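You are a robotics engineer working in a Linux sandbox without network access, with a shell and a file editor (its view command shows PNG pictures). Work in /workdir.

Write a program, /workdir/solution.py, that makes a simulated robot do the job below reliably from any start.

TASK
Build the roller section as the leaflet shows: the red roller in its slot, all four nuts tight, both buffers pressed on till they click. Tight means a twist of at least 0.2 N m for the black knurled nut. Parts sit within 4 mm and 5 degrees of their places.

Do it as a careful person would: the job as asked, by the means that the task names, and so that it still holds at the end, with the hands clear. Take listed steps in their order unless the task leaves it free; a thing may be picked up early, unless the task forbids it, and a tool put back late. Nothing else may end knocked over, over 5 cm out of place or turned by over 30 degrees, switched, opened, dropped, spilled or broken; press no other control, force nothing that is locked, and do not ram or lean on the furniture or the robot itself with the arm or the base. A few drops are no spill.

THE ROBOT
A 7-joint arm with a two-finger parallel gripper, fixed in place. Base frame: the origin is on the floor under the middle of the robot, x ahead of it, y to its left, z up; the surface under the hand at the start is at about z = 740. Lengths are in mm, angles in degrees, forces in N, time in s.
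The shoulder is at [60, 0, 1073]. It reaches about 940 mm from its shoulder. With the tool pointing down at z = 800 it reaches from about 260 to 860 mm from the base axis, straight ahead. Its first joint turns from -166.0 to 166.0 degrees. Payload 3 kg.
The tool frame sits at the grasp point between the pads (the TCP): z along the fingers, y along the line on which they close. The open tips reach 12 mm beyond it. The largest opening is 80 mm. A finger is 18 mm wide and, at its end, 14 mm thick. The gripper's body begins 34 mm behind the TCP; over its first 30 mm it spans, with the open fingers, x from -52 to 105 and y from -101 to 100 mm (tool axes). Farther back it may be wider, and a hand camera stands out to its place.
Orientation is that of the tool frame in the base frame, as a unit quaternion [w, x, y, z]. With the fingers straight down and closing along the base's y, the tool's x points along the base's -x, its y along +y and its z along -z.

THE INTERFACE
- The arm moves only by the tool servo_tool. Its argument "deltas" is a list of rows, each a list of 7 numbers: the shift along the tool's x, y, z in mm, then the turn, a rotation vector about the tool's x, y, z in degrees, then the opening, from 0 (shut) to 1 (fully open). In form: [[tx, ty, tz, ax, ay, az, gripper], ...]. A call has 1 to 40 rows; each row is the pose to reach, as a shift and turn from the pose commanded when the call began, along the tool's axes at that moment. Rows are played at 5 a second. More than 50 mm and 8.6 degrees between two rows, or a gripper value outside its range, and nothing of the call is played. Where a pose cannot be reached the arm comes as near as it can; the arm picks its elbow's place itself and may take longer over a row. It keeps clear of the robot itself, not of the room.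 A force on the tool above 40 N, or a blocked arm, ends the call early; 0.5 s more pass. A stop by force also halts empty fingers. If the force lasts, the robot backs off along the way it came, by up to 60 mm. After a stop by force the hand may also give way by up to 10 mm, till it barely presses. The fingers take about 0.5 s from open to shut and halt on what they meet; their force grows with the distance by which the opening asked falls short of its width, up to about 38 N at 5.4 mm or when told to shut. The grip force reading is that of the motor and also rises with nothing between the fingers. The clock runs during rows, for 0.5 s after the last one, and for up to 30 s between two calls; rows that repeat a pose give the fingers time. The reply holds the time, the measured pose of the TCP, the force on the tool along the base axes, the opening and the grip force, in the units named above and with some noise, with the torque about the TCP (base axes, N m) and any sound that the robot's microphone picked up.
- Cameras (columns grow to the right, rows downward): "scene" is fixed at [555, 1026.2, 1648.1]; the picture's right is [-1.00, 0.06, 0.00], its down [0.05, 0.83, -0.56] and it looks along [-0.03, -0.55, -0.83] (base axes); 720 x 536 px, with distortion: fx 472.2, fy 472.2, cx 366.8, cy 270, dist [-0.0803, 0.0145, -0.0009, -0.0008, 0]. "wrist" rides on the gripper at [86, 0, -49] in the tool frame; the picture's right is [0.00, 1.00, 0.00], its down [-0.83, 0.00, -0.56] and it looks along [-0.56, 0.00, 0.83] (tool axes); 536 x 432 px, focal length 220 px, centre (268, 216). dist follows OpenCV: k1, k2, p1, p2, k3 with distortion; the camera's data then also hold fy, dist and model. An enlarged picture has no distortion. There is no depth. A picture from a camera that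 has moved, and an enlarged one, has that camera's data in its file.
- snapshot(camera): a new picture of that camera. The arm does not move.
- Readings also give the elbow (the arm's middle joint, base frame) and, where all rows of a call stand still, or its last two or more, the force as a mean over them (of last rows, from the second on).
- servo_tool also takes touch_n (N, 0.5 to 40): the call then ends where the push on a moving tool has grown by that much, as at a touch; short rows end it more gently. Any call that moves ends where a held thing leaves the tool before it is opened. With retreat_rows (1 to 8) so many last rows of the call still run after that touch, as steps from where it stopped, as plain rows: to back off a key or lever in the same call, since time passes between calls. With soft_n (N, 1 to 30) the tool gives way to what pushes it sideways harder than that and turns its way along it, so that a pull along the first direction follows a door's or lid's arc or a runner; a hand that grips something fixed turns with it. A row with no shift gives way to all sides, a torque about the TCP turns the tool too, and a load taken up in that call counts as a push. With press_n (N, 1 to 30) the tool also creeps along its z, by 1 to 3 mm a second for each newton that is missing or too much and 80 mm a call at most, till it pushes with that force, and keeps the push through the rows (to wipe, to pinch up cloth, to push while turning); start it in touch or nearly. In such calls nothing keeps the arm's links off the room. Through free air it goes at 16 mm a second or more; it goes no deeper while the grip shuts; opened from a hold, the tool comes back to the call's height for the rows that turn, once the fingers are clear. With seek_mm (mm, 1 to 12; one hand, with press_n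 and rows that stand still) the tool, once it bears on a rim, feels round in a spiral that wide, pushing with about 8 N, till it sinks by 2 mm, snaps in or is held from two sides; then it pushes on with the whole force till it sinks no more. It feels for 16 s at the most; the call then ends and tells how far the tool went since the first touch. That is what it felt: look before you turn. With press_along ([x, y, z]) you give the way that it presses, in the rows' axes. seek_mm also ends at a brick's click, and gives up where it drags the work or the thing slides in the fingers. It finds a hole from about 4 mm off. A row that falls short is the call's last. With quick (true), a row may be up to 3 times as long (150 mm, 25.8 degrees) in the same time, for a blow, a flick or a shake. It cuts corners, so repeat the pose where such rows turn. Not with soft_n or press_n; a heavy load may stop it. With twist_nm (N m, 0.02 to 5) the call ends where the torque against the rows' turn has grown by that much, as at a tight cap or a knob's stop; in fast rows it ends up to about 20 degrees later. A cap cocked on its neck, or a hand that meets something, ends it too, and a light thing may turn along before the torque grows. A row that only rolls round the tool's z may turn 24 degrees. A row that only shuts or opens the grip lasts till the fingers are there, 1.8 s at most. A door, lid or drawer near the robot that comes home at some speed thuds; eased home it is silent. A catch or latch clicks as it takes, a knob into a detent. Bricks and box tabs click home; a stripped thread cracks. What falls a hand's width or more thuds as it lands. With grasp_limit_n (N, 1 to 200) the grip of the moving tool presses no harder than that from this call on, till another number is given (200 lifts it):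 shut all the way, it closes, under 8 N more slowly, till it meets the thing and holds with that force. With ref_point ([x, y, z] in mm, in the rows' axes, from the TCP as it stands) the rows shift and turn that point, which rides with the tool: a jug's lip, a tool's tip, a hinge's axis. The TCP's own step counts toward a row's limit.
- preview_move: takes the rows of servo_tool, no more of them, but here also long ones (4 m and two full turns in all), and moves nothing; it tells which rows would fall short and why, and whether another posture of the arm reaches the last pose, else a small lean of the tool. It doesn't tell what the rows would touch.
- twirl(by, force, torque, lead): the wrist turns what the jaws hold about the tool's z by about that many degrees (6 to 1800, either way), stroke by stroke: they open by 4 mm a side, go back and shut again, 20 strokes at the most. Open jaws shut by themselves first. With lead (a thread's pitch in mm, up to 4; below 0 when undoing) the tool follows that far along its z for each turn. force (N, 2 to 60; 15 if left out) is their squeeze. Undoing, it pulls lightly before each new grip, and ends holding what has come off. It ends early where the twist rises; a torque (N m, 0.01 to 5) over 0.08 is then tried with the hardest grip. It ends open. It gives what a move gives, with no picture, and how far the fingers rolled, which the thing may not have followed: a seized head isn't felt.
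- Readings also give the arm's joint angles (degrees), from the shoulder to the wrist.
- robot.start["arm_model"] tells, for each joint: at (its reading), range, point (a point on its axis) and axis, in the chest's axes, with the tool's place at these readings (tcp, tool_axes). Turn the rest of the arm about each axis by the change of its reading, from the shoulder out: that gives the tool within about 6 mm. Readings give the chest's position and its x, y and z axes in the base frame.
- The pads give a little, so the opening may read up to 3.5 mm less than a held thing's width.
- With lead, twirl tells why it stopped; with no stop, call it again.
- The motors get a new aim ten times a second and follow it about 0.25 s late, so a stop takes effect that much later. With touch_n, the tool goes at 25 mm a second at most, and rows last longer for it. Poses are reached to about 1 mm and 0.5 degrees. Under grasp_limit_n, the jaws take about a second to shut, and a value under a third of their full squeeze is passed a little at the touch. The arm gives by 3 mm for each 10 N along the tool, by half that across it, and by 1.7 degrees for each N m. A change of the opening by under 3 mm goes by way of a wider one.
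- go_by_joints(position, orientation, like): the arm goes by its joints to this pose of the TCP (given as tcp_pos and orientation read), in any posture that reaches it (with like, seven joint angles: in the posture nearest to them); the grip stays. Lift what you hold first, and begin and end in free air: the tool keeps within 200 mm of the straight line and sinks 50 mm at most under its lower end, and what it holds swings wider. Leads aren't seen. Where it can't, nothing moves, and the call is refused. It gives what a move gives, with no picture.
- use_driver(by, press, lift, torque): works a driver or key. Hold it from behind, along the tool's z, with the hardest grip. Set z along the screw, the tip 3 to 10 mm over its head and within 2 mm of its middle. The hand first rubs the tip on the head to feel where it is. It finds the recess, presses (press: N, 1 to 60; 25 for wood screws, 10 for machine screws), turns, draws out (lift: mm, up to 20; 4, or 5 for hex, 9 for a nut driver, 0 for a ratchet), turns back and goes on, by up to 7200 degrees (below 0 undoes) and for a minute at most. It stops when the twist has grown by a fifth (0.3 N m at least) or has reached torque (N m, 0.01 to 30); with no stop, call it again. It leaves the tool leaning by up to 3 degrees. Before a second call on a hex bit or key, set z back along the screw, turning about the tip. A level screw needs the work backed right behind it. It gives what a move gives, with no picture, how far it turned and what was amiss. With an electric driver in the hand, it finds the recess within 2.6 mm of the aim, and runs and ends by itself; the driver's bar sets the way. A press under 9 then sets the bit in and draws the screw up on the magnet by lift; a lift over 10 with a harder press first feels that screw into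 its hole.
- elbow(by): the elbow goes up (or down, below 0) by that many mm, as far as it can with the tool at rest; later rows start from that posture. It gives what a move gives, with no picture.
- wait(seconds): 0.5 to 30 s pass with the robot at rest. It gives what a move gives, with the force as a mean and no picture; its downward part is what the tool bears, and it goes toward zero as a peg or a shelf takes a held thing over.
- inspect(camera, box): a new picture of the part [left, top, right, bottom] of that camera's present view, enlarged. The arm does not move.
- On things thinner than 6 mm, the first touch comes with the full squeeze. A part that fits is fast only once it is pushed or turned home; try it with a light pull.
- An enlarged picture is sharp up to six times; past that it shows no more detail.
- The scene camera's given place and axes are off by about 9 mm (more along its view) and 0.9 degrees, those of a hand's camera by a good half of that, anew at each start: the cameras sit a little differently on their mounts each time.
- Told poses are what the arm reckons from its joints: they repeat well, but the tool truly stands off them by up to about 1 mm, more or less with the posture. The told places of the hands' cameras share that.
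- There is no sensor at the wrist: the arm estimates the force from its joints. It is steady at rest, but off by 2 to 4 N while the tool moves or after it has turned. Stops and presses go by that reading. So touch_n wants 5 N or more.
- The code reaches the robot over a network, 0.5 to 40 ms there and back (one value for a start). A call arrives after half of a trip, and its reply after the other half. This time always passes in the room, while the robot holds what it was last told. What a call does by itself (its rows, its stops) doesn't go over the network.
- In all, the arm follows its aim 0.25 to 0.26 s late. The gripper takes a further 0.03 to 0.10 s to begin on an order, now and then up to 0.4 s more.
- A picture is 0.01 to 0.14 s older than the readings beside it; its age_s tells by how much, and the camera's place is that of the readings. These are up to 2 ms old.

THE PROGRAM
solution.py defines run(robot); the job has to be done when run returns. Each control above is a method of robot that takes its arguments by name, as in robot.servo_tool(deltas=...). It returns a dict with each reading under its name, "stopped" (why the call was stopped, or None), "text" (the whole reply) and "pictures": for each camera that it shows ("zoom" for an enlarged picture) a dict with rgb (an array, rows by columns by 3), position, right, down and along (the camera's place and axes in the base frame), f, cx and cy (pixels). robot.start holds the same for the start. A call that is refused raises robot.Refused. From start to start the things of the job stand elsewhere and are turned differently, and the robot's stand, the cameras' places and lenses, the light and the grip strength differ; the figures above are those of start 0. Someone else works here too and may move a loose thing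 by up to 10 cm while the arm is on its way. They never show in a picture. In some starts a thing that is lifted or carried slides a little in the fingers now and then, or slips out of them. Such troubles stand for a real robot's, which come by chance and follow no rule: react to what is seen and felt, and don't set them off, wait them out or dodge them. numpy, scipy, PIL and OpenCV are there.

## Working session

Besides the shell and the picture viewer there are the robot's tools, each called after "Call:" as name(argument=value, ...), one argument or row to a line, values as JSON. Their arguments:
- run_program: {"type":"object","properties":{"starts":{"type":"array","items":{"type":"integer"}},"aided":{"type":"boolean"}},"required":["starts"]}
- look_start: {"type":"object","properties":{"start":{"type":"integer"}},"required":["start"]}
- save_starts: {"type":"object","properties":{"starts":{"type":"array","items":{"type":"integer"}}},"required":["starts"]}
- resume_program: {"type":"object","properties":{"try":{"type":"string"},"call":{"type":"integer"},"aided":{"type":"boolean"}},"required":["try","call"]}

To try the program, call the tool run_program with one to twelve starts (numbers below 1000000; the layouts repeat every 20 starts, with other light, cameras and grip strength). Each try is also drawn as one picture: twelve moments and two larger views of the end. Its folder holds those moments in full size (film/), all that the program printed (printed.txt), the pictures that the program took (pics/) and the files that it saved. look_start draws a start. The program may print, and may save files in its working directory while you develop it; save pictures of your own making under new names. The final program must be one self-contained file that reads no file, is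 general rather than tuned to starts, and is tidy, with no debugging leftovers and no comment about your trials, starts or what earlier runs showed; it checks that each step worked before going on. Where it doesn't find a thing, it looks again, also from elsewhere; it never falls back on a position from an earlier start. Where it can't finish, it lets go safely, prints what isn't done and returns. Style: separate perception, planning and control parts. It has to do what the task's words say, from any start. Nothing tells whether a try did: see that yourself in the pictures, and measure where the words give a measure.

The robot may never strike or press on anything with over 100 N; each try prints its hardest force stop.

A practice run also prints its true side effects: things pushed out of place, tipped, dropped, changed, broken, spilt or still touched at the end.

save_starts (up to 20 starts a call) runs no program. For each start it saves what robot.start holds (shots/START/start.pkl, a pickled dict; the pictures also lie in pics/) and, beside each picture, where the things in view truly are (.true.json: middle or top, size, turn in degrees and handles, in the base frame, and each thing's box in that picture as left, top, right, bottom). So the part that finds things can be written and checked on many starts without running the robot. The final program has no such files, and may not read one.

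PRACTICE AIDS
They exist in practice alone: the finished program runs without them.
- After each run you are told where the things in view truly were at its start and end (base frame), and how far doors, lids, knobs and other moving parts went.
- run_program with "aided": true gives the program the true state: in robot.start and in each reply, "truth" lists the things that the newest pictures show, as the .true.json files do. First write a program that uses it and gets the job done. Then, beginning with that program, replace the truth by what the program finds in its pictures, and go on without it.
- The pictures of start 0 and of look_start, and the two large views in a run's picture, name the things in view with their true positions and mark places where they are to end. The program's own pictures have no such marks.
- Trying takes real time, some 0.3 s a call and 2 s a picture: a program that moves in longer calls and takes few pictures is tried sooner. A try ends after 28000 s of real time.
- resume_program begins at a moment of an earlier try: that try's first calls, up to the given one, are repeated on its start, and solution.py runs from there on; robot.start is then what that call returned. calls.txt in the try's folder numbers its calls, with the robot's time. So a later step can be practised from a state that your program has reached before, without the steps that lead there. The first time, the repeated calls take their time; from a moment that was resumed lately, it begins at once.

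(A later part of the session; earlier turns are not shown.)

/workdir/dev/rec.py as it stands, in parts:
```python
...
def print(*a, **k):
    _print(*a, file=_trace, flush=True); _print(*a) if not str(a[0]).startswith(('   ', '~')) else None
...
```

Call:
run_program(
  starts=[21,22,23,24,25,53,56,58],
)

```text
start 21: the program ran to its end; ended at 804 s after 432 calls; force stops 0; side effects: none; picture: runs/043_start21/film.png
truly, at the start (base frame, mm): grey drum roller middle [555.0, -428.0, 770.0], turned 90.0 degrees; grey drum roller middle [555.0, -292.0, 770.0], turned 90.0 degrees; grey drum roller middle [705.0, -464.0, 770.0], turned 90.0 degrees; red brake roller middle [555.0, -360.0, 770.0], turned 90.0 degrees; grey drum roller middle [705.0, -396.0, 770.0], turned 90.0 degrees; blue keeper bar middle [591.0, 23.0, 758.0], turned 87.0 degrees; blue keeper bar middle [535.0, 29.0, 758.0], turned 88.0 degrees; black knurled nut middle [754.0, 217.0, 753.0], turned 85.0 degrees; black knurled nut middle [729.0, 274.0, 753.0], turned 95.0 degrees; yellow end buffer middle [758.0, 325.0, 768.0], turned 81.0 degrees; black knurled nut middle [702.0, 206.0, 753.0], turned 91.0 degrees; black knurled nut middle [685.0, 260.0, 753.0], turned 90.0 degrees; yellow end buffer middle [692.0, 330.0, 768.0], turned 83.0 degrees; leaflet middle [392.0, -70.0, 873.0], turned 89.0 degrees
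truly, at the end (base frame, mm): grey drum roller middle [706.0, -213.0, 782.0], turned 90.0 degrees; grey drum roller middle [706.0, -149.0, 782.0], turned 90.0 degrees; grey drum roller middle [706.0, -85.0, 782.0], turned 90.0 degrees; red brake roller middle [706.0, -21.0, 782.0], turned 90.0 degrees; grey drum roller middle [706.0, 43.0, 782.0], turned 90.0 degrees; blue keeper bar middle [751.0, -85.0, 791.0], turned -90.0 degrees; blue keeper bar middle [660.0, -86.0, 791.0], turned 90.0 degrees; black knurled nut middle [754.0, 217.0, 753.0], turned 85.0 degrees; black knurled nut middle [729.0, 274.0, 753.0], turned 95.0 degrees; yellow end buffer middle [758.0, 325.0, 768.0], turned 81.0 degrees; black knurled nut middle [702.0, 206.0, 753.0], turned 91.0 degrees; black knurled nut middle [685.0, 260.0, 753.0], turned 90.0 degrees; yellow end buffer middle [692.0, 330.0, 768.0], turned 83.0 degrees; leaflet middle [392.0, -70.0, 873.0], turned 89.0 degrees
DROP bar 1 at [681.  -7. 857.]
bar 1: a move was stopped: harness
  found keeper bar frame [97. 44. 64.] axes up [0.04 0.   1.  ] seen 0.61
bar 1: the keeper bar is not where it was
  found keeper bar frame [60. 44. 67.] axes up [-0.06  0.47  0.88] seen 0.89
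DROP bar 2 at [660. -53. 857.]
bar 2: a move was stopped: harness
  found keeper bar frame [-0. 45. 51.] axes up [-0. -0.  1.] seen 0.99
bar 2: the bar caught on something
  found keeper bar frame [-1. 44. 50.] axes up [-0. -0.  1.] seen 0.99
bar 2: the bar caught on something
  found keeper bar frame [-1. 44. 51.] axes up [0. 0. 1.] seen 0.99
bar 2: the bar caught on something
  found keeper bar frame [-1. 45. 51.] axes up [-0.  0.  1.] seen 0.99
bar 2: the bar caught on something
  found keeper bar frame [-1. 44. 50.] axes up [0. 0. 1.] seen 0.98
bar 2: the bar caught on something
Stopped: bar 2 could not be fitted. Not done: bar 2.
real time 789.2507462501526

start 22: the program ran to its end; ended at 508 s after 253 calls; force stops 0; side effects: none; picture: runs/043_start22/film.png
truly, at the start (base frame, mm): grey drum roller middle [695.0, 90.0, 770.0], turned 135.0 degrees; grey drum roller middle [599.0, 186.0, 770.0], turned 135.0 degrees; grey drum roller middle [827.0, 170.0, 770.0], turned 135.0 degrees; red brake roller middle [647.0, 138.0, 770.0], turned 135.0 degrees; grey drum roller middle [779.0, 218.0, 770.0], turned 135.0 degrees; blue keeper bar middle [427.0, 415.0, 758.0], turned 130.0 degrees; blue keeper bar middle [393.0, 379.0, 758.0], turned 135.0 degrees; black knurled nut middle [381.0, 650.0, 753.0], turned 132.0 degrees; black knurled nut middle [354.0, 690.0, 753.0], turned 141.0 degrees; yellow end buffer middle [303.0, 749.0, 768.0], turned 134.0 degrees; black knurled nut middle [340.0, 629.0, 753.0], turned 135.0 degrees; black knurled nut middle [301.0, 668.0, 753.0], turned 135.0 degrees; yellow end buffer middle [253.0, 695.0, 768.0], turned 133.0 degrees; leaflet middle [333.0, 219.0, 873.0], turned 134.0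 degrees
truly, at the end (base frame, mm): grey drum roller middle [649.0, 347.0, 782.0], turned 135.0 degrees; grey drum roller middle [603.0, 392.0, 782.0], turned 135.0 degrees; grey drum roller middle [558.0, 437.0, 782.0], turned 135.0 degrees; red brake roller middle [512.0, 483.0, 782.0], turned 135.0 degrees; grey drum roller middle [468.0, 528.0, 782.0], turned 135.0 degrees; blue keeper bar middle [454.0, 437.0, 744.0], turned 135.0 degrees; blue keeper bar middle [393.0, 379.0, 758.0], turned 135.0 degrees; black knurled nut middle [381.0, 650.0, 753.0], turned 132.0 degrees; black knurled nut middle [354.0, 690.0, 753.0], turned 141.0 degrees; yellow end buffer middle [303.0, 749.0, 768.0], turned 134.0 degrees; black knurled nut middle [340.0, 629.0, 753.0], turned 135.0 degrees; black knurled nut middle [301.0, 668.0, 753.0], turned 135.0 degrees; yellow end buffer middle [253.0, 695.0, 768.0], turned 133.0 degrees; leaflet middle [333.0, 219.0, 873.0], turned 134.0 degrees
DROP bar 1 at [412. 442. 857.]
bar 1: a move was stopped: harness
  found keeper bar frame [73. 75.  4.] axes up [ 0. -0.  1.] seen 1.00
bar 1: the hand has no room to take the keeper bar
  found keeper bar frame [73. 75.  4.] axes up [ 0. -0.  1.] seen 1.00
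bar 1: the hand has no room to take the keeper bar
  found keeper bar frame [73. 75.  4.] axes up [0. 0. 1.] seen 0.99
bar 1: the hand has no room to take the keeper bar
  found keeper bar frame [73. 74.  4.] axes up [ 0. -0.  1.] seen 0.99
bar 1: the hand has no room to take the keeper bar
  found keeper bar frame [73. 75.  4.] axes up [0. 0. 1.] seen 0.99
bar 1: the hand has no room to take the keeper bar
Stopped: bar 1 could not be fitted. Not done: bar 1, bar 2.
real time 574.0378725528717

start 23: the program ran to its end; ended at 520 s after 311 calls; force stops 0; side effects: none; picture: runs/043_start23/film.png
truly, at the start (base frame, mm): grey drum roller middle [695.0, 90.0, 770.0], turned 135.0 degrees; grey drum roller middle [599.0, 186.0, 770.0], turned 135.0 degrees; grey drum roller middle [827.0, 170.0, 770.0], turned 135.0 degrees; red brake roller middle [647.0, 138.0, 770.0], turned 135.0 degrees; grey drum roller middle [779.0, 218.0, 770.0], turned 135.0 degrees; blue keeper bar middle [436.0, 429.0, 758.0], turned 135.0 degrees; blue keeper bar middle [387.0, 369.0, 758.0], turned 135.0 degrees; black knurled nut middle [383.0, 671.0, 753.0], turned 135.0 degrees; black knurled nut middle [359.0, 709.0, 753.0], turned 135.0 degrees; yellow end buffer middle [320.0, 747.0, 768.0], turned 132.0 degrees; black knurled nut middle [337.0, 612.0, 753.0], turned 137.0 degrees; black knurled nut middle [294.0, 684.0, 753.0], turned 136.0 degrees; yellow end buffer middle [273.0, 730.0, 768.0], turned 131.0 degrees; leaflet middle [297.0, 271.0, 873.0], turned 134.0 degrees
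truly, at the end (base frame, mm): grey drum roller middle [650.0, 348.0, 782.0], turned 135.0 degrees; grey drum roller middle [605.0, 394.0, 782.0], turned 135.0 degrees; grey drum roller middle [560.0, 439.0, 782.0], turned 135.0 degrees; red brake roller middle [514.0, 485.0, 782.0], turned 135.0 degrees; grey drum roller middle [469.0, 529.0, 782.0], turned 135.0 degrees; blue keeper bar middle [591.0, 471.0, 791.0], turned 135.0 degrees; blue keeper bar middle [526.0, 407.0, 791.0], turned 135.0 degrees; black knurled nut middle [383.0, 671.0, 753.0], turned 135.0 degrees; black knurled nut middle [359.0, 709.0, 753.0], turned 135.0 degrees; yellow end buffer middle [320.0, 747.0, 768.0], turned 132.0 degrees; black knurled nut middle [337.0, 612.0, 753.0], turned 137.0 degrees; black knurled nut middle [294.0, 684.0, 753.0], turned 136.0 degrees; yellow end buffer middle [273.0, 730.0, 768.0], turned 131.0 degrees; leaflet middle [297.0, 271.0, 873.0], turned 134.0 degrees
DROP bar 1 at [419. 453. 857.]
bar 1: a move was stopped: harness
  found keeper bar frame [79. 92. 19.] axes up [-0.  0.  1.] seen 0.98
DROP bar 2 at [286. 518. 857.]
bar 2: a move was stopped: harness
  found keeper bar frame [230. 142.  17.] axes up [ 0.06 -0.    1.  ] seen 0.99
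The roller section is built.
real time 484.4164505004883

start 24: the program ran to its end; ended at 583 s after 354 calls; force stops 0; side effects: none; picture: runs/043_start24/film.png
truly, at the start (base frame, mm): grey drum roller middle [695.0, 90.0, 770.0], turned 135.0 degrees; grey drum roller middle [599.0, 186.0, 770.0], turned 135.0 degrees; grey drum roller middle [827.0, 170.0, 770.0], turned 135.0 degrees; red brake roller middle [647.0, 138.0, 770.0], turned 135.0 degrees; grey drum roller middle [779.0, 218.0, 770.0], turned 135.0 degrees; blue keeper bar middle [417.0, 445.0, 758.0], turned 132.0 degrees; blue keeper bar middle [361.0, 390.0, 758.0], turned 132.0 degrees; black knurled nut middle [383.0, 671.0, 753.0], turned 135.0 degrees; black knurled nut middle [341.0, 695.0, 753.0], turned 124.0 degrees; yellow end buffer middle [320.0, 748.0, 768.0], turned 138.0 degrees; black knurled nut middle [355.0, 623.0, 753.0], turned 135.0 degrees; black knurled nut middle [301.0, 668.0, 753.0], turned 135.0 degrees; yellow end buffer middle [272.0, 717.0, 768.0], turned 136.0 degrees; leaflet middle [340.0, 220.0, 873.0], turned 135.0 degrees
truly, at the end (base frame, mm): grey drum roller middle [650.0, 349.0, 782.0], turned 135.0 degrees; grey drum roller middle [605.0, 394.0, 782.0], turned 135.0 degrees; grey drum roller middle [560.0, 439.0, 782.0], turned 135.0 degrees; red brake roller middle [514.0, 484.0, 782.0], turned 135.0 degrees; grey drum roller middle [469.0, 529.0, 782.0], turned 135.0 degrees; blue keeper bar middle [591.0, 471.0, 791.0], turned 135.0 degrees; blue keeper bar middle [527.0, 407.0, 791.0], turned 135.0 degrees; black knurled nut middle [383.0, 671.0, 753.0], turned 135.0 degrees; black knurled nut middle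 [341.0, 695.0, 753.0], turned 124.0 degrees; yellow end buffer middle [320.0, 748.0, 768.0], turned 138.0 degrees; black knurled nut middle [355.0, 623.0, 753.0], turned 135.0 degrees; black knurled nut middle [301.0, 668.0, 753.0], turned 135.0 degrees; yellow end buffer middle [272.0, 717.0, 768.0], turned 136.0 degrees; leaflet middle [340.0, 220.0, 873.0], turned 135.0 degrees
roller 4: the part slipped out of the fingers
DROP bar 1 at [613. 448. 850.]
bar 1: something is in the way over the place of bar 1
  found keeper bar frame [ -0. -45.  53.] axes up [0. 0. 1.] seen 0.96
DROP bar 2 at [368. 470. 857.]
bar 2: a move was stopped: harness
  found keeper bar frame [140. 119.  17.] axes up [-0. -0.  1.] seen 0.98
The roller section is built.
real time 549.280862569809

start 25: the program ran to its end; ended at 579 s after 334 calls; force stops 0; side effects: none; picture: runs/043_start25/film.png
truly, at the start (base frame, mm): grey drum roller middle [695.0, 90.0, 770.0], turned 135.0 degrees; grey drum roller middle [599.0, 186.0, 770.0], turned 135.0 degrees; grey drum roller middle [827.0, 170.0, 770.0], turned 135.0 degrees; red brake roller middle [647.0, 138.0, 770.0], turned 135.0 degrees; grey drum roller middle [779.0, 218.0, 770.0], turned 135.0 degrees; blue keeper bar middle [436.0, 417.0, 758.0], turned 138.0 degrees; blue keeper bar middle [393.0, 373.0, 758.0], turned 135.0 degrees; black knurled nut middle [383.0, 671.0, 753.0], turned 135.0 degrees; black knurled nut middle [337.0, 727.0, 753.0], turned 131.0 degrees; yellow end buffer middle [289.0, 743.0, 768.0], turned 131.0 degrees; black knurled nut middle [340.0, 629.0, 753.0], turned 135.0 degrees; black knurled nut middle [301.0, 668.0, 753.0], turned 135.0 degrees; yellow end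 buffer middle [274.0, 700.0, 768.0], turned 139.0 degrees; leaflet middle [340.0, 220.0, 873.0], turned 135.0 degrees
truly, at the end (base frame, mm): grey drum roller middle [650.0, 349.0, 782.0], turned 135.0 degrees; grey drum roller middle [605.0, 394.0, 782.0], turned 135.0 degrees; grey drum roller middle [560.0, 439.0, 782.0], turned 135.0 degrees; red brake roller middle [514.0, 485.0, 782.0], turned 135.0 degrees; grey drum roller middle [469.0, 529.0, 782.0], turned 135.0 degrees; blue keeper bar middle [591.0, 471.0, 791.0], turned 135.0 degrees; blue keeper bar middle [527.0, 407.0, 791.0], turned 135.0 degrees; black knurled nut middle [383.0, 671.0, 753.0], turned 135.0 degrees; black knurled nut middle [337.0, 727.0, 753.0], turned 131.0 degrees; yellow end buffer middle [289.0, 743.0, 768.0], turned 131.0 degrees; black knurled nut middle [340.0, 629.0, 753.0], turned 135.0 degrees; black knurled nut middle [301.0, 668.0, 753.0], turned 135.0 degrees; yellow end buffer middle [274.0, 700.0, 768.0], turned 139.0 degrees; leaflet middle [340.0, 220.0, 873.0], turned 135.0 degrees
roller 3: the part slipped out of the fingers
DROP bar 1 at [568. 493. 857.]
bar 1: a move was stopped: harness
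  found keeper bar frame [ -0. -44.  54.] axes up [-0.  0.  1.] seen 0.96
DROP bar 2 at [336. 485. 857.]
bar 2: a move was stopped: harness
  found keeper bar frame [181. 135.  19.] axes up [0. 0. 1.] seen 0.96
The roller section is built.
real time 539.1182119846344

start 53: the program ran to its end; ended at 526 s after 318 calls; force stops 0; side effects: none; picture: runs/043_start53/film.png
truly, at the start (base frame, mm): grey drum roller middle [695.0, 90.0, 770.0], turned 135.0 degrees; grey drum roller middle [599.0, 186.0, 770.0], turned 135.0 degrees; grey drum roller middle [827.0, 170.0, 770.0], turned 135.0 degrees; red brake roller middle [647.0, 138.0, 770.0], turned 135.0 degrees; grey drum roller middle [779.0, 218.0, 770.0], turned 135.0 degrees; blue keeper bar middle [421.0, 411.0, 758.0], turned 137.0 degrees; blue keeper bar middle [346.0, 378.0, 748.0], turned 132.0 degrees; black knurled nut middle [380.0, 654.0, 753.0], turned 131.0 degrees; black knurled nut middle [342.0, 693.0, 753.0], turned 122.0 degrees; yellow end buffer middle [303.0, 748.0, 768.0], turned 125.0 degrees; black knurled nut middle [340.0, 629.0, 753.0], turned 135.0 degrees; black knurled nut middle [284.0, 672.0, 753.0], turned 135.0 degrees; yellow end buffer middle [246.0, 713.0, 768.0], turned 136.0 degrees; leaflet middle [323.0, 230.0, 873.0], turned 135.0 degrees
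truly, at the end (base frame, mm): grey drum roller middle [650.0, 348.0, 782.0], turned 135.0 degrees; grey drum roller middle [605.0, 394.0, 782.0], turned 135.0 degrees; grey drum roller middle [559.0, 439.0, 782.0], turned 135.0 degrees; red brake roller middle [515.0, 484.0, 782.0], turned 135.0 degrees; grey drum roller middle [469.0, 530.0, 782.0], turned 135.0 degrees; blue keeper bar middle [591.0, 471.0, 791.0], turned 135.0 degrees; blue keeper bar middle [527.0, 406.0, 791.0], turned 135.0 degrees; black knurled nut middle [380.0, 654.0, 753.0], turned 131.0 degrees; black knurled nut middle [342.0, 693.0, 753.0], turned 122.0 degrees; yellow end buffer middle [303.0, 748.0, 768.0], turned 125.0 degrees; black knurled nut middle [340.0, 629.0, 753.0], turned 135.0 degrees; black knurled nut middle [284.0, 672.0, 753.0], turned 135.0 degrees; yellow end buffer middle [246.0, 713.0, 768.0], turned 136.0 degrees; leaflet middle [323.0, 230.0, 873.0], turned 135.0 degrees
DROP bar 1 at [395. 434. 857.]
bar 1: a move was stopped: harness
  found keeper bar frame [ 79. 116.  18.] axes up [-0.  0.  1.] seen 0.96
DROP bar 2 at [420. 456. 857.]
bar 2: a move was stopped: harness
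  found keeper bar frame [99. 96. 19.] axes up [-0.  0.  1.] seen 0.99
The roller section is built.
real time 487.76759672164917

start 56: the program ran to its end; ended at 552 s after 253 calls; force stops 1, the hardest at 40 N; side effects: none; picture: runs/043_start56/film.png
truly, at the start (base frame, mm): grey drum roller middle [695.0, 90.0, 770.0], turned 135.0 degrees; grey drum roller middle [599.0, 186.0, 770.0], turned 135.0 degrees; grey drum roller middle [827.0, 170.0, 770.0], turned 135.0 degrees; red brake roller middle [647.0, 138.0, 770.0], turned 135.0 degrees; grey drum roller middle [779.0, 218.0, 770.0], turned 135.0 degrees; blue keeper bar middle [420.0, 415.0, 758.0], turned 132.0 degrees; blue keeper bar middle [376.0, 354.0, 748.0], turned 136.0 degrees; black knurled nut middle [381.0, 670.0, 753.0], turned 141.0 degrees; black knurled nut middle [333.0, 724.0, 753.0], turned 118.0 degrees; yellow end buffer middle [283.0, 750.0, 768.0], turned 137.0 degrees; black knurled nut middle [340.0, 629.0, 753.0], turned 135.0 degrees; black knurled nut middle [315.0, 674.0, 753.0], turned 139.0 degrees; yellow end buffer middle [261.0, 690.0, 768.0], turned 135.0 degrees; leaflet middle [340.0, 220.0, 873.0], turned 135.0 degrees
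truly, at the end (base frame, mm): grey drum roller middle [648.0, 347.0, 782.0], turned 135.0 degrees; grey drum roller middle [603.0, 392.0, 782.0], turned 135.0 degrees; grey drum roller middle [558.0, 437.0, 782.0], turned 135.0 degrees; red brake roller middle [513.0, 482.0, 782.0], turned 135.0 degrees; grey drum roller middle [469.0, 529.0, 782.0], turned 135.0 degrees; blue keeper bar middle [477.0, 414.0, 782.0], turned 120.0 degrees; blue keeper bar middle [376.0, 354.0, 748.0], turned 136.0 degrees; black knurled nut middle [381.0, 670.0, 753.0], turned 141.0 degrees; black knurled nut middle [333.0, 724.0, 753.0], turned 118.0 degrees; yellow end buffer middle [283.0, 750.0, 768.0], turned 137.0 degrees; black knurled nut middle [340.0, 629.0, 753.0], turned 135.0 degrees; black knurled nut middle [315.0, 674.0, 753.0], turned 139.0 degrees; yellow end buffer middle [261.0, 690.0, 768.0], turned 135.0 degrees; leaflet middle [340.0, 220.0, 873.0], turned 135.0 degrees
DROP bar 1 at [511. 475. 857.]
bar 1: a move was stopped: harness
  found keeper bar frame [40. 75. 41.] axes up [-0.17 -0.    0.99] seen 0.95
bar 1: the keeper bar is not where it was
  found keeper bar frame [41. 76. 41.] axes up [-0.17  0.99 -0.  ] seen 0.99
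bar 1: the hand has no room to take the keeper bar
  found keeper bar frame [41. 76. 42.] axes up [-0.17  0.99 -0.  ] seen 0.99
bar 1: the hand has no room to take the keeper bar
  found keeper bar frame [40. 76. 41.] axes up [-0.17  0.99 -0.  ] seen 0.99
bar 1: the hand has no room to take the keeper bar
  found keeper bar frame [41. 76. 41.] axes up [-0.17  0.99 -0.  ] seen 0.99
bar 1: the hand has no room to take the keeper bar
Stopped: bar 1 could not be fitted. Not done: bar 1, bar 2.
real time 627.9554026126862

start 58: the program ran to its end; ended at 760 s after 330 calls; force stops 0; side effects: none; picture: runs/043_start58/film.png
truly, at the start (base frame, mm): grey drum roller middle [695.0, 90.0, 770.0], turned 135.0 degrees; grey drum roller middle [599.0, 186.0, 770.0], turned 135.0 degrees; grey drum roller middle [827.0, 170.0, 770.0], turned 135.0 degrees; red brake roller middle [647.0, 138.0, 770.0], turned 135.0 degrees; grey drum roller middle [779.0, 218.0, 770.0], turned 135.0 degrees; blue keeper bar middle [399.0, 431.0, 758.0], turned 134.0 degrees; blue keeper bar middle [357.0, 383.0, 752.0], turned 138.0 degrees; black knurled nut middle [376.0, 653.0, 753.0], turned 132.0 degrees; black knurled nut middle [345.0, 685.0, 753.0], turned 129.0 degrees; yellow end buffer middle [289.0, 746.0, 768.0], turned 134.0 degrees; black knurled nut middle [340.0, 629.0, 753.0], turned 135.0 degrees; black knurled nut middle [301.0, 668.0, 753.0], turned 135.0 degrees; yellow end buffer middle [260.0, 692.0, 768.0], turned 142.0 degrees; leaflet middle [351.0, 201.0, 873.0], turned 135.0 degrees
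truly, at the end (base frame, mm): grey drum roller middle [649.0, 347.0, 782.0], turned 135.0 degrees; grey drum roller middle [603.0, 392.0, 782.0], turned 135.0 degrees; grey drum roller middle [557.0, 438.0, 782.0], turned 135.0 degrees; red brake roller middle [513.0, 484.0, 782.0], turned 135.0 degrees; grey drum roller middle [469.0, 529.0, 782.0], turned 135.0 degrees; blue keeper bar middle [362.0, 580.0, 791.0], turned 142.0 degrees; blue keeper bar middle [357.0, 383.0, 752.0], turned 138.0 degrees; black knurled nut middle [376.0, 653.0, 753.0], turned 132.0 degrees; black knurled nut middle [345.0, 685.0, 753.0], turned 129.0 degrees; yellow end buffer middle [289.0, 746.0, 768.0], turned 134.0 degrees; black knurled nut middle [340.0, 629.0, 753.0], turned 135.0 degrees; black knurled nut middle [301.0, 668.0, 753.0], turned 135.0 degrees; yellow end buffer middle [221.0, 654.0, 752.0], turned 142.0 degrees; leaflet middle [351.0, 201.0, 873.0], turned 135.0 degrees
roller 2: the part slipped out of the fingers
roller 5: the part slipped out of the fingers
bar 1: the part slipped out of the fingers
DROP bar 1 at [513. 482. 857.]
bar 1: a move was stopped: harness
  found keeper bar frame [47. 72. 45.] axes up [-0.15  0.    0.99] seen 0.64
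bar 1: the keeper bar is not where it was
  found keeper bar frame [46. 68. 41.] axes up [-0.17  0.44  0.88] seen 0.96
  found keeper bar frame [240.  40.  54.] axes up [-0.23  0.86 -0.46] seen 0.92
bar 1: the hand has no room to take the keeper bar
  found keeper bar frame [240.  40.  53.] axes up [-0.23  0.86 -0.46] seen 0.93
bar 1: the hand has no room to take the keeper bar
  found keeper bar frame [240.  40.  54.] axes up [-0.23  0.86 -0.46] seen 0.92
bar 1: the hand has no room to take the keeper bar
Stopped: bar 1 could not be fitted. Not done: bar 1, bar 2.
real time 812.2826430797577
```

```bash
cd /workdir; grep -n -B6 -A3 "bar 1: the part slipped" runs/043_start58/trace.txt | cut -c1-260; python3 - <<'E'
import cv2,numpy as np
ims=[cv2.imread(f'runs/043_start{s}/film.png')[600:] for s in (22,56,58)]
cv2.imwrite('/tmp/a.png',np.vstack(ims))
E
grep -n -B3 -A2 "stopped" runs/043_start56/trace.txt | cut -c1-250 | head -40
```

```text
266-   #194 servo n=7  p=[371.1, 449.4, 837.5] F=[-1.1, -0.4, 0.3] M=-0.01 w=79.8 q3=-14 q7=-84 t=367.6 
267-   #195 servo n=6 {'touch_n': 10} p=[374.7, 451.7, 791.8] F=[0.9, -0.9, 1.2] M=0.18 w=32.1 q3=-10 q7=-86 t=370.2 
268-~ last look [ 0.03  0.07 -1.7 ]
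269-   #197 servo n=10 {'touch_n': 7} p=[376.6, 454.2, 766.5] F=[-0.9, 1.1, -1.1] M=-0.21 w=32.1 q3=-10 q7=-88 t=372.9 
270-   #198 servo n=3 {'grasp_limit_n': 200} p=[376.5, 454.2, 766.3] F=[-0.3, 1.2, -2.0] M=-0.25 w=15.6 q3=-9 q7=-88 t=374.2 ['mean force: [-0.37, 0.99, -1.65]']
271-   #199 servo n=6  p=[376.9, 454.3, 791.4] F=[-0.3, 1.3, -1.9] M=-0.2 w=0.0 q3=-11 q7=-87 t=376.3 ['stopped in row 6: the held thing left the tool; the commanded pose is now the measured one']
272:bar 1: the part slipped out of the fingers
273-~ == recover bar 1 real 346
274-   #200 servo n=3 {'grasp_limit_n': 200} p=[376.9, 454.3, 791.4] F=[0.1, 0.8, -2.2] M=-0.19 w=0.0 q3=-11 q7=-87 t=377.4 ['mean force: [-0.08, 0.89, -2.09]']
275-   #201 servo n=11 {'touch_n': 25} p=[377.2, 453.8, 870.0] F=[-1.1, -0.6, -2.9] M=-0.05 w=0.0 q3=-14 q7=-83 t=381.5 
196-   #161 servo n=7  p=[538.9, 484.0, 857.5] F=[-0.2, -0.1, -2.9] M=-0.06 w=27.4 q3=-5 q7=-92 t=283.9 
197-DROP bar 1 at [511. 475. 857.]
198-   #162 servo n=3  p=[539.0, 483.7, 857.6] F=[-0.8, 0.3, -3.0] M=-0.05 w=0.0 q3=-5 q7=-92 t=285.2 ['mean force: [-0.48, 0.02, -2.99]']
199:bar 1: a move was stopped: harness
200-~ == recover bar 1 real 262
201-   #163 servo n=3 {'grasp_limit_n': 200} p=[539.0, 483.8, 857.6] F=[-0.7, 0.5, -2.5] M=-0.06 w=0.0 q3=-5 q7=-92 t=286.4 ['mean force: [-0.63, 0.34, -2.6]']
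--
230-   #181 servo n=6 {'touch_n': 10} p=[495.6, 381.9, 809.6] F=[0.0, 0.3, -0.9] M=-0.04 w=25.2 q3=-1 q7=-98 t=321.4 
231-~ last look [ 0.1  -0.22 -0.32]
232-   #183 servo n=10 {'touch_n': 7} p=[493.8, 384.8, 785.4] F=[-1.0, 0.0, 1.4] M=0.03 w=25.2 q3=-0 q7=-99 t=324.1 
233:   #184 servo n=3 {'grasp_limit_n': 200} p=[494.8, 384.3, 790.3] F=[-0.9, 0.5, 0.1] M=-0.03 w=7.4 q3=-0 q7=-99 t=325.1 ['mean force: [-1.39, -0.87, 5.05]', 'stops so far: 1, the hardest at 40 N', 'stopped in row 2: the force on the tool passed it
234-   #185 servo n=3 {'grasp_limit_n': 200} p=[495.8, 385.3, 790.2] F=[-1.1, 0.2, 0.2] M=0.0 w=25.5 q3=-0 q7=-99 t=326.4 ['mean force: [-1.07, 0.2, 0.15]', 'stops so far: 1, the hardest at 40 N']
235-   #186 servo n=7  p=[499.4, 376.0, 854.6] F=[-1.9, -0.5, -1.7] M=0.04 w=25.5 q3=-2 q7=-96 t=328.3 ['stops so far: 1, the hardest at 40 N']
```

View /tmp/a.png

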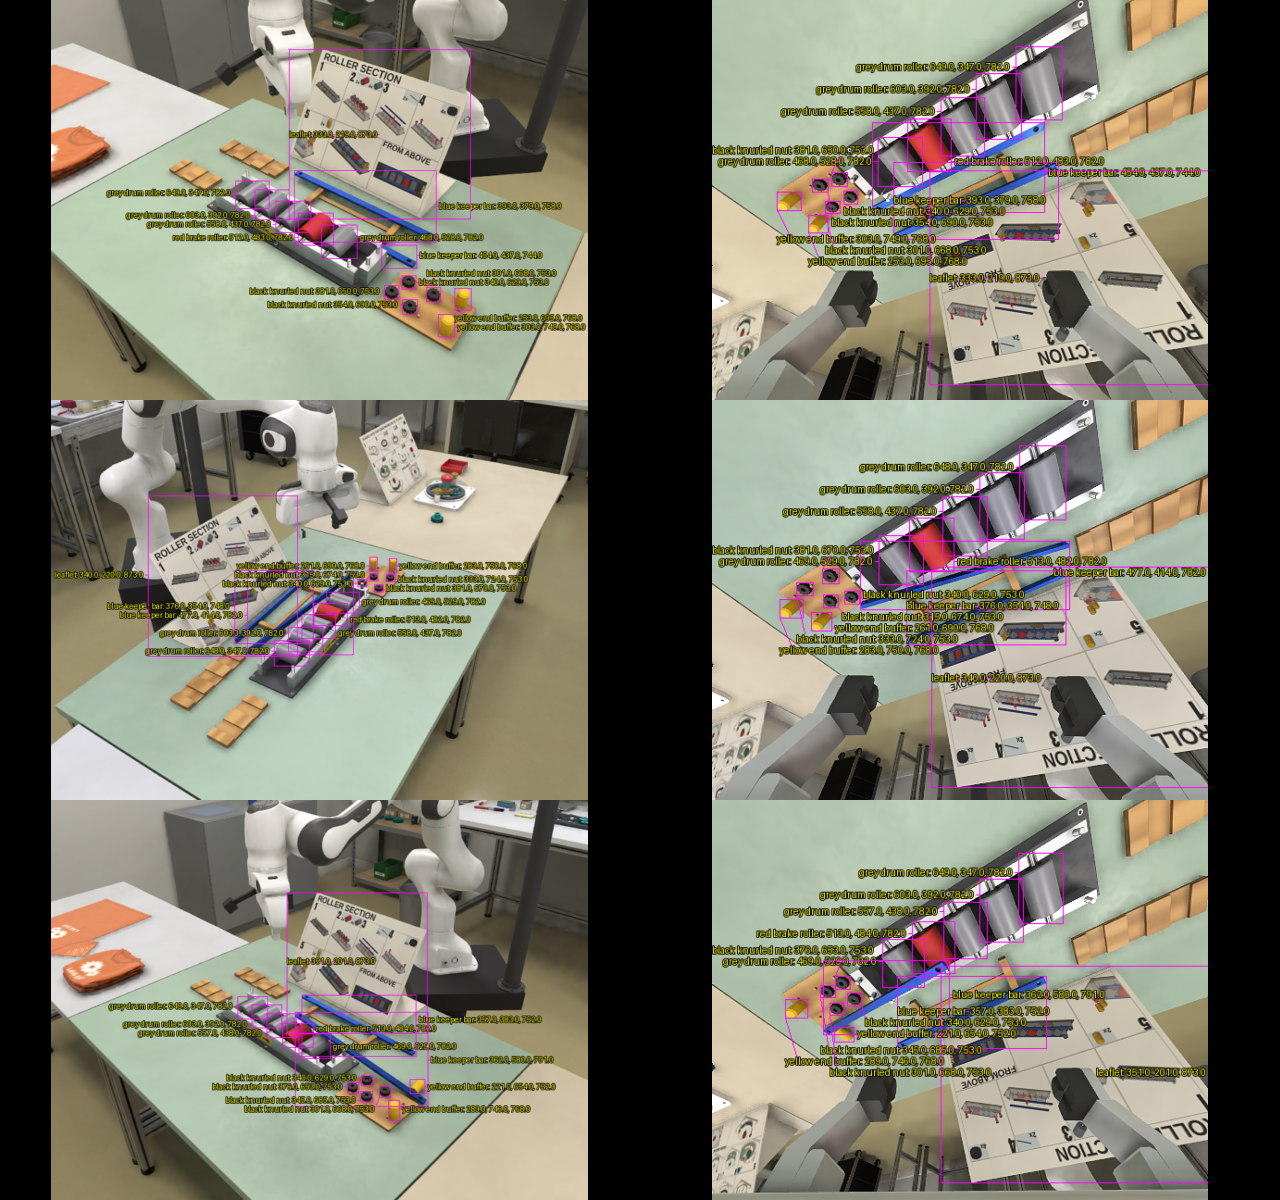

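```bash
cd /workdir; python3 - <<'E'
import glob,re,numpy as np
out=[]
for f in sorted(glob.glob('runs/0[234][0-9]_*/trace.txt')):
    L=open(f).read().split('\n'); on=False; prev=''
    for l in L:
        if l.startswith('~ == fetch'): fetched=True
        if l.startswith('~ == place bar') and fetched: on=True; fetched=False
        elif l.startswith('~ == place'): on=False
        if on and l.startswith('~ measure_grip'):
            v=[float(x) for x in re.findall(r'-?\d+\.?\d*(?:e-?\d+)?',l)]
            out.append((f.split('/')[1],v[:6])); on=False
a=np.array([v for _,v in out]); print(len(a))
np.set_printoptions(precision=2,suppress=True)
print(np.percentile(abs(a[:,4]),[50,75,90,95,99,100]))
for n,v in out:
    if abs(v[4])>1.2 or abs(abs(v[0])-32)>2 or abs(v[2]-10)>3: print(n,v)
E
grep -h -B1 -E "left the tool" runs/0{27,37,42,43}*/trace.txt | grep servo | grep "left the" | sed -e 's/ F=.*stopped in/ /; s/: the held.*//' | cut -c1-110
```

```text
96
[0.21 0.4  0.59 1.   2.28 2.41]
020_start42 [31.91, 0.18, 12.55, 0.07, 1.88, -0.03]
020_start47 [31.95, 0.29, 13.05, 0.07, 2.41, -0.18]
037_start101 [31.74, -0.05, 12.16, 0.11, 1.25, 0.14]
042_start121 [32.21, 0.16, 12.63, 0.01, 2.27, -0.04]
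   #674 servo n=10  p=[401.4, 634.6, 886.4]  row 8
   #62 servo n=6  p=[826.9, 171.0, 873.8]  row 6
   #125 servo n=17  p=[568.2, 340.5, 875.4]  row 10
   #41 servo n=13  p=[650.8, 346.7, 874.8]  row 12
   #305 servo n=7  p=[382.6, 671.8, 848.5]  row 7
   #114 servo n=5 {'touch_n': 10} p=[705.6, -149.0, 848.3]  row 1
   #364 servo n=13  p=[428.0, 624.8, 835.8]  row 10
   #123 servo n=27  p=[673.2, 322.5, 858.9]  row 24
   #297 servo n=40  p=[746.3, 406.3, 801.5]  row 38
   #429 servo n=6  p=[340.1, 628.3, 790.9]  row 6
   #80 servo n=6  p=[705.3, -459.2, 814.9]  row 6
   #40 servo n=6  p=[778.5, 218.1, 815.1]  row 6
   #140 servo n=27  p=[744.1, 242.4, 812.4]  row 14
   #121 servo n=5 {'touch_n': 10} p=[648.9, 347.3, 836.7]  row 5
   #61 servo n=38  p=[688.7, 186.9, 810.7]  row 8
   #399 servo n=16  p=[411.0, 640.5, 830.0]  row 11
   #512 servo n=40  p=[574.8, 262.5, 788.3]  row 37
   #377 servo n=13  p=[455.8, 606.6, 836.3]  row 13
   #80 servo n=6  p=[827.2, 170.4, 815.3]  row 6
   #125 servo n=27  p=[723.0, 179.1, 811.2]  row 9
   #518 servo n=40  p=[318.2, 521.3, 784.4]  row 12
   #106 servo n=6  p=[599.0, 186.2, 812.8]  row 6
   #82 servo n=29  p=[631.3, 364.7, 839.7]  row 22
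   #60 servo n=6  p=[646.9, 138.1, 813.6]  row 6
   #140 servo n=27  p=[740.5, 235.3, 811.1]  row 14
   #199 servo n=6  p=[376.9, 454.3, 791.4]  row 6
```

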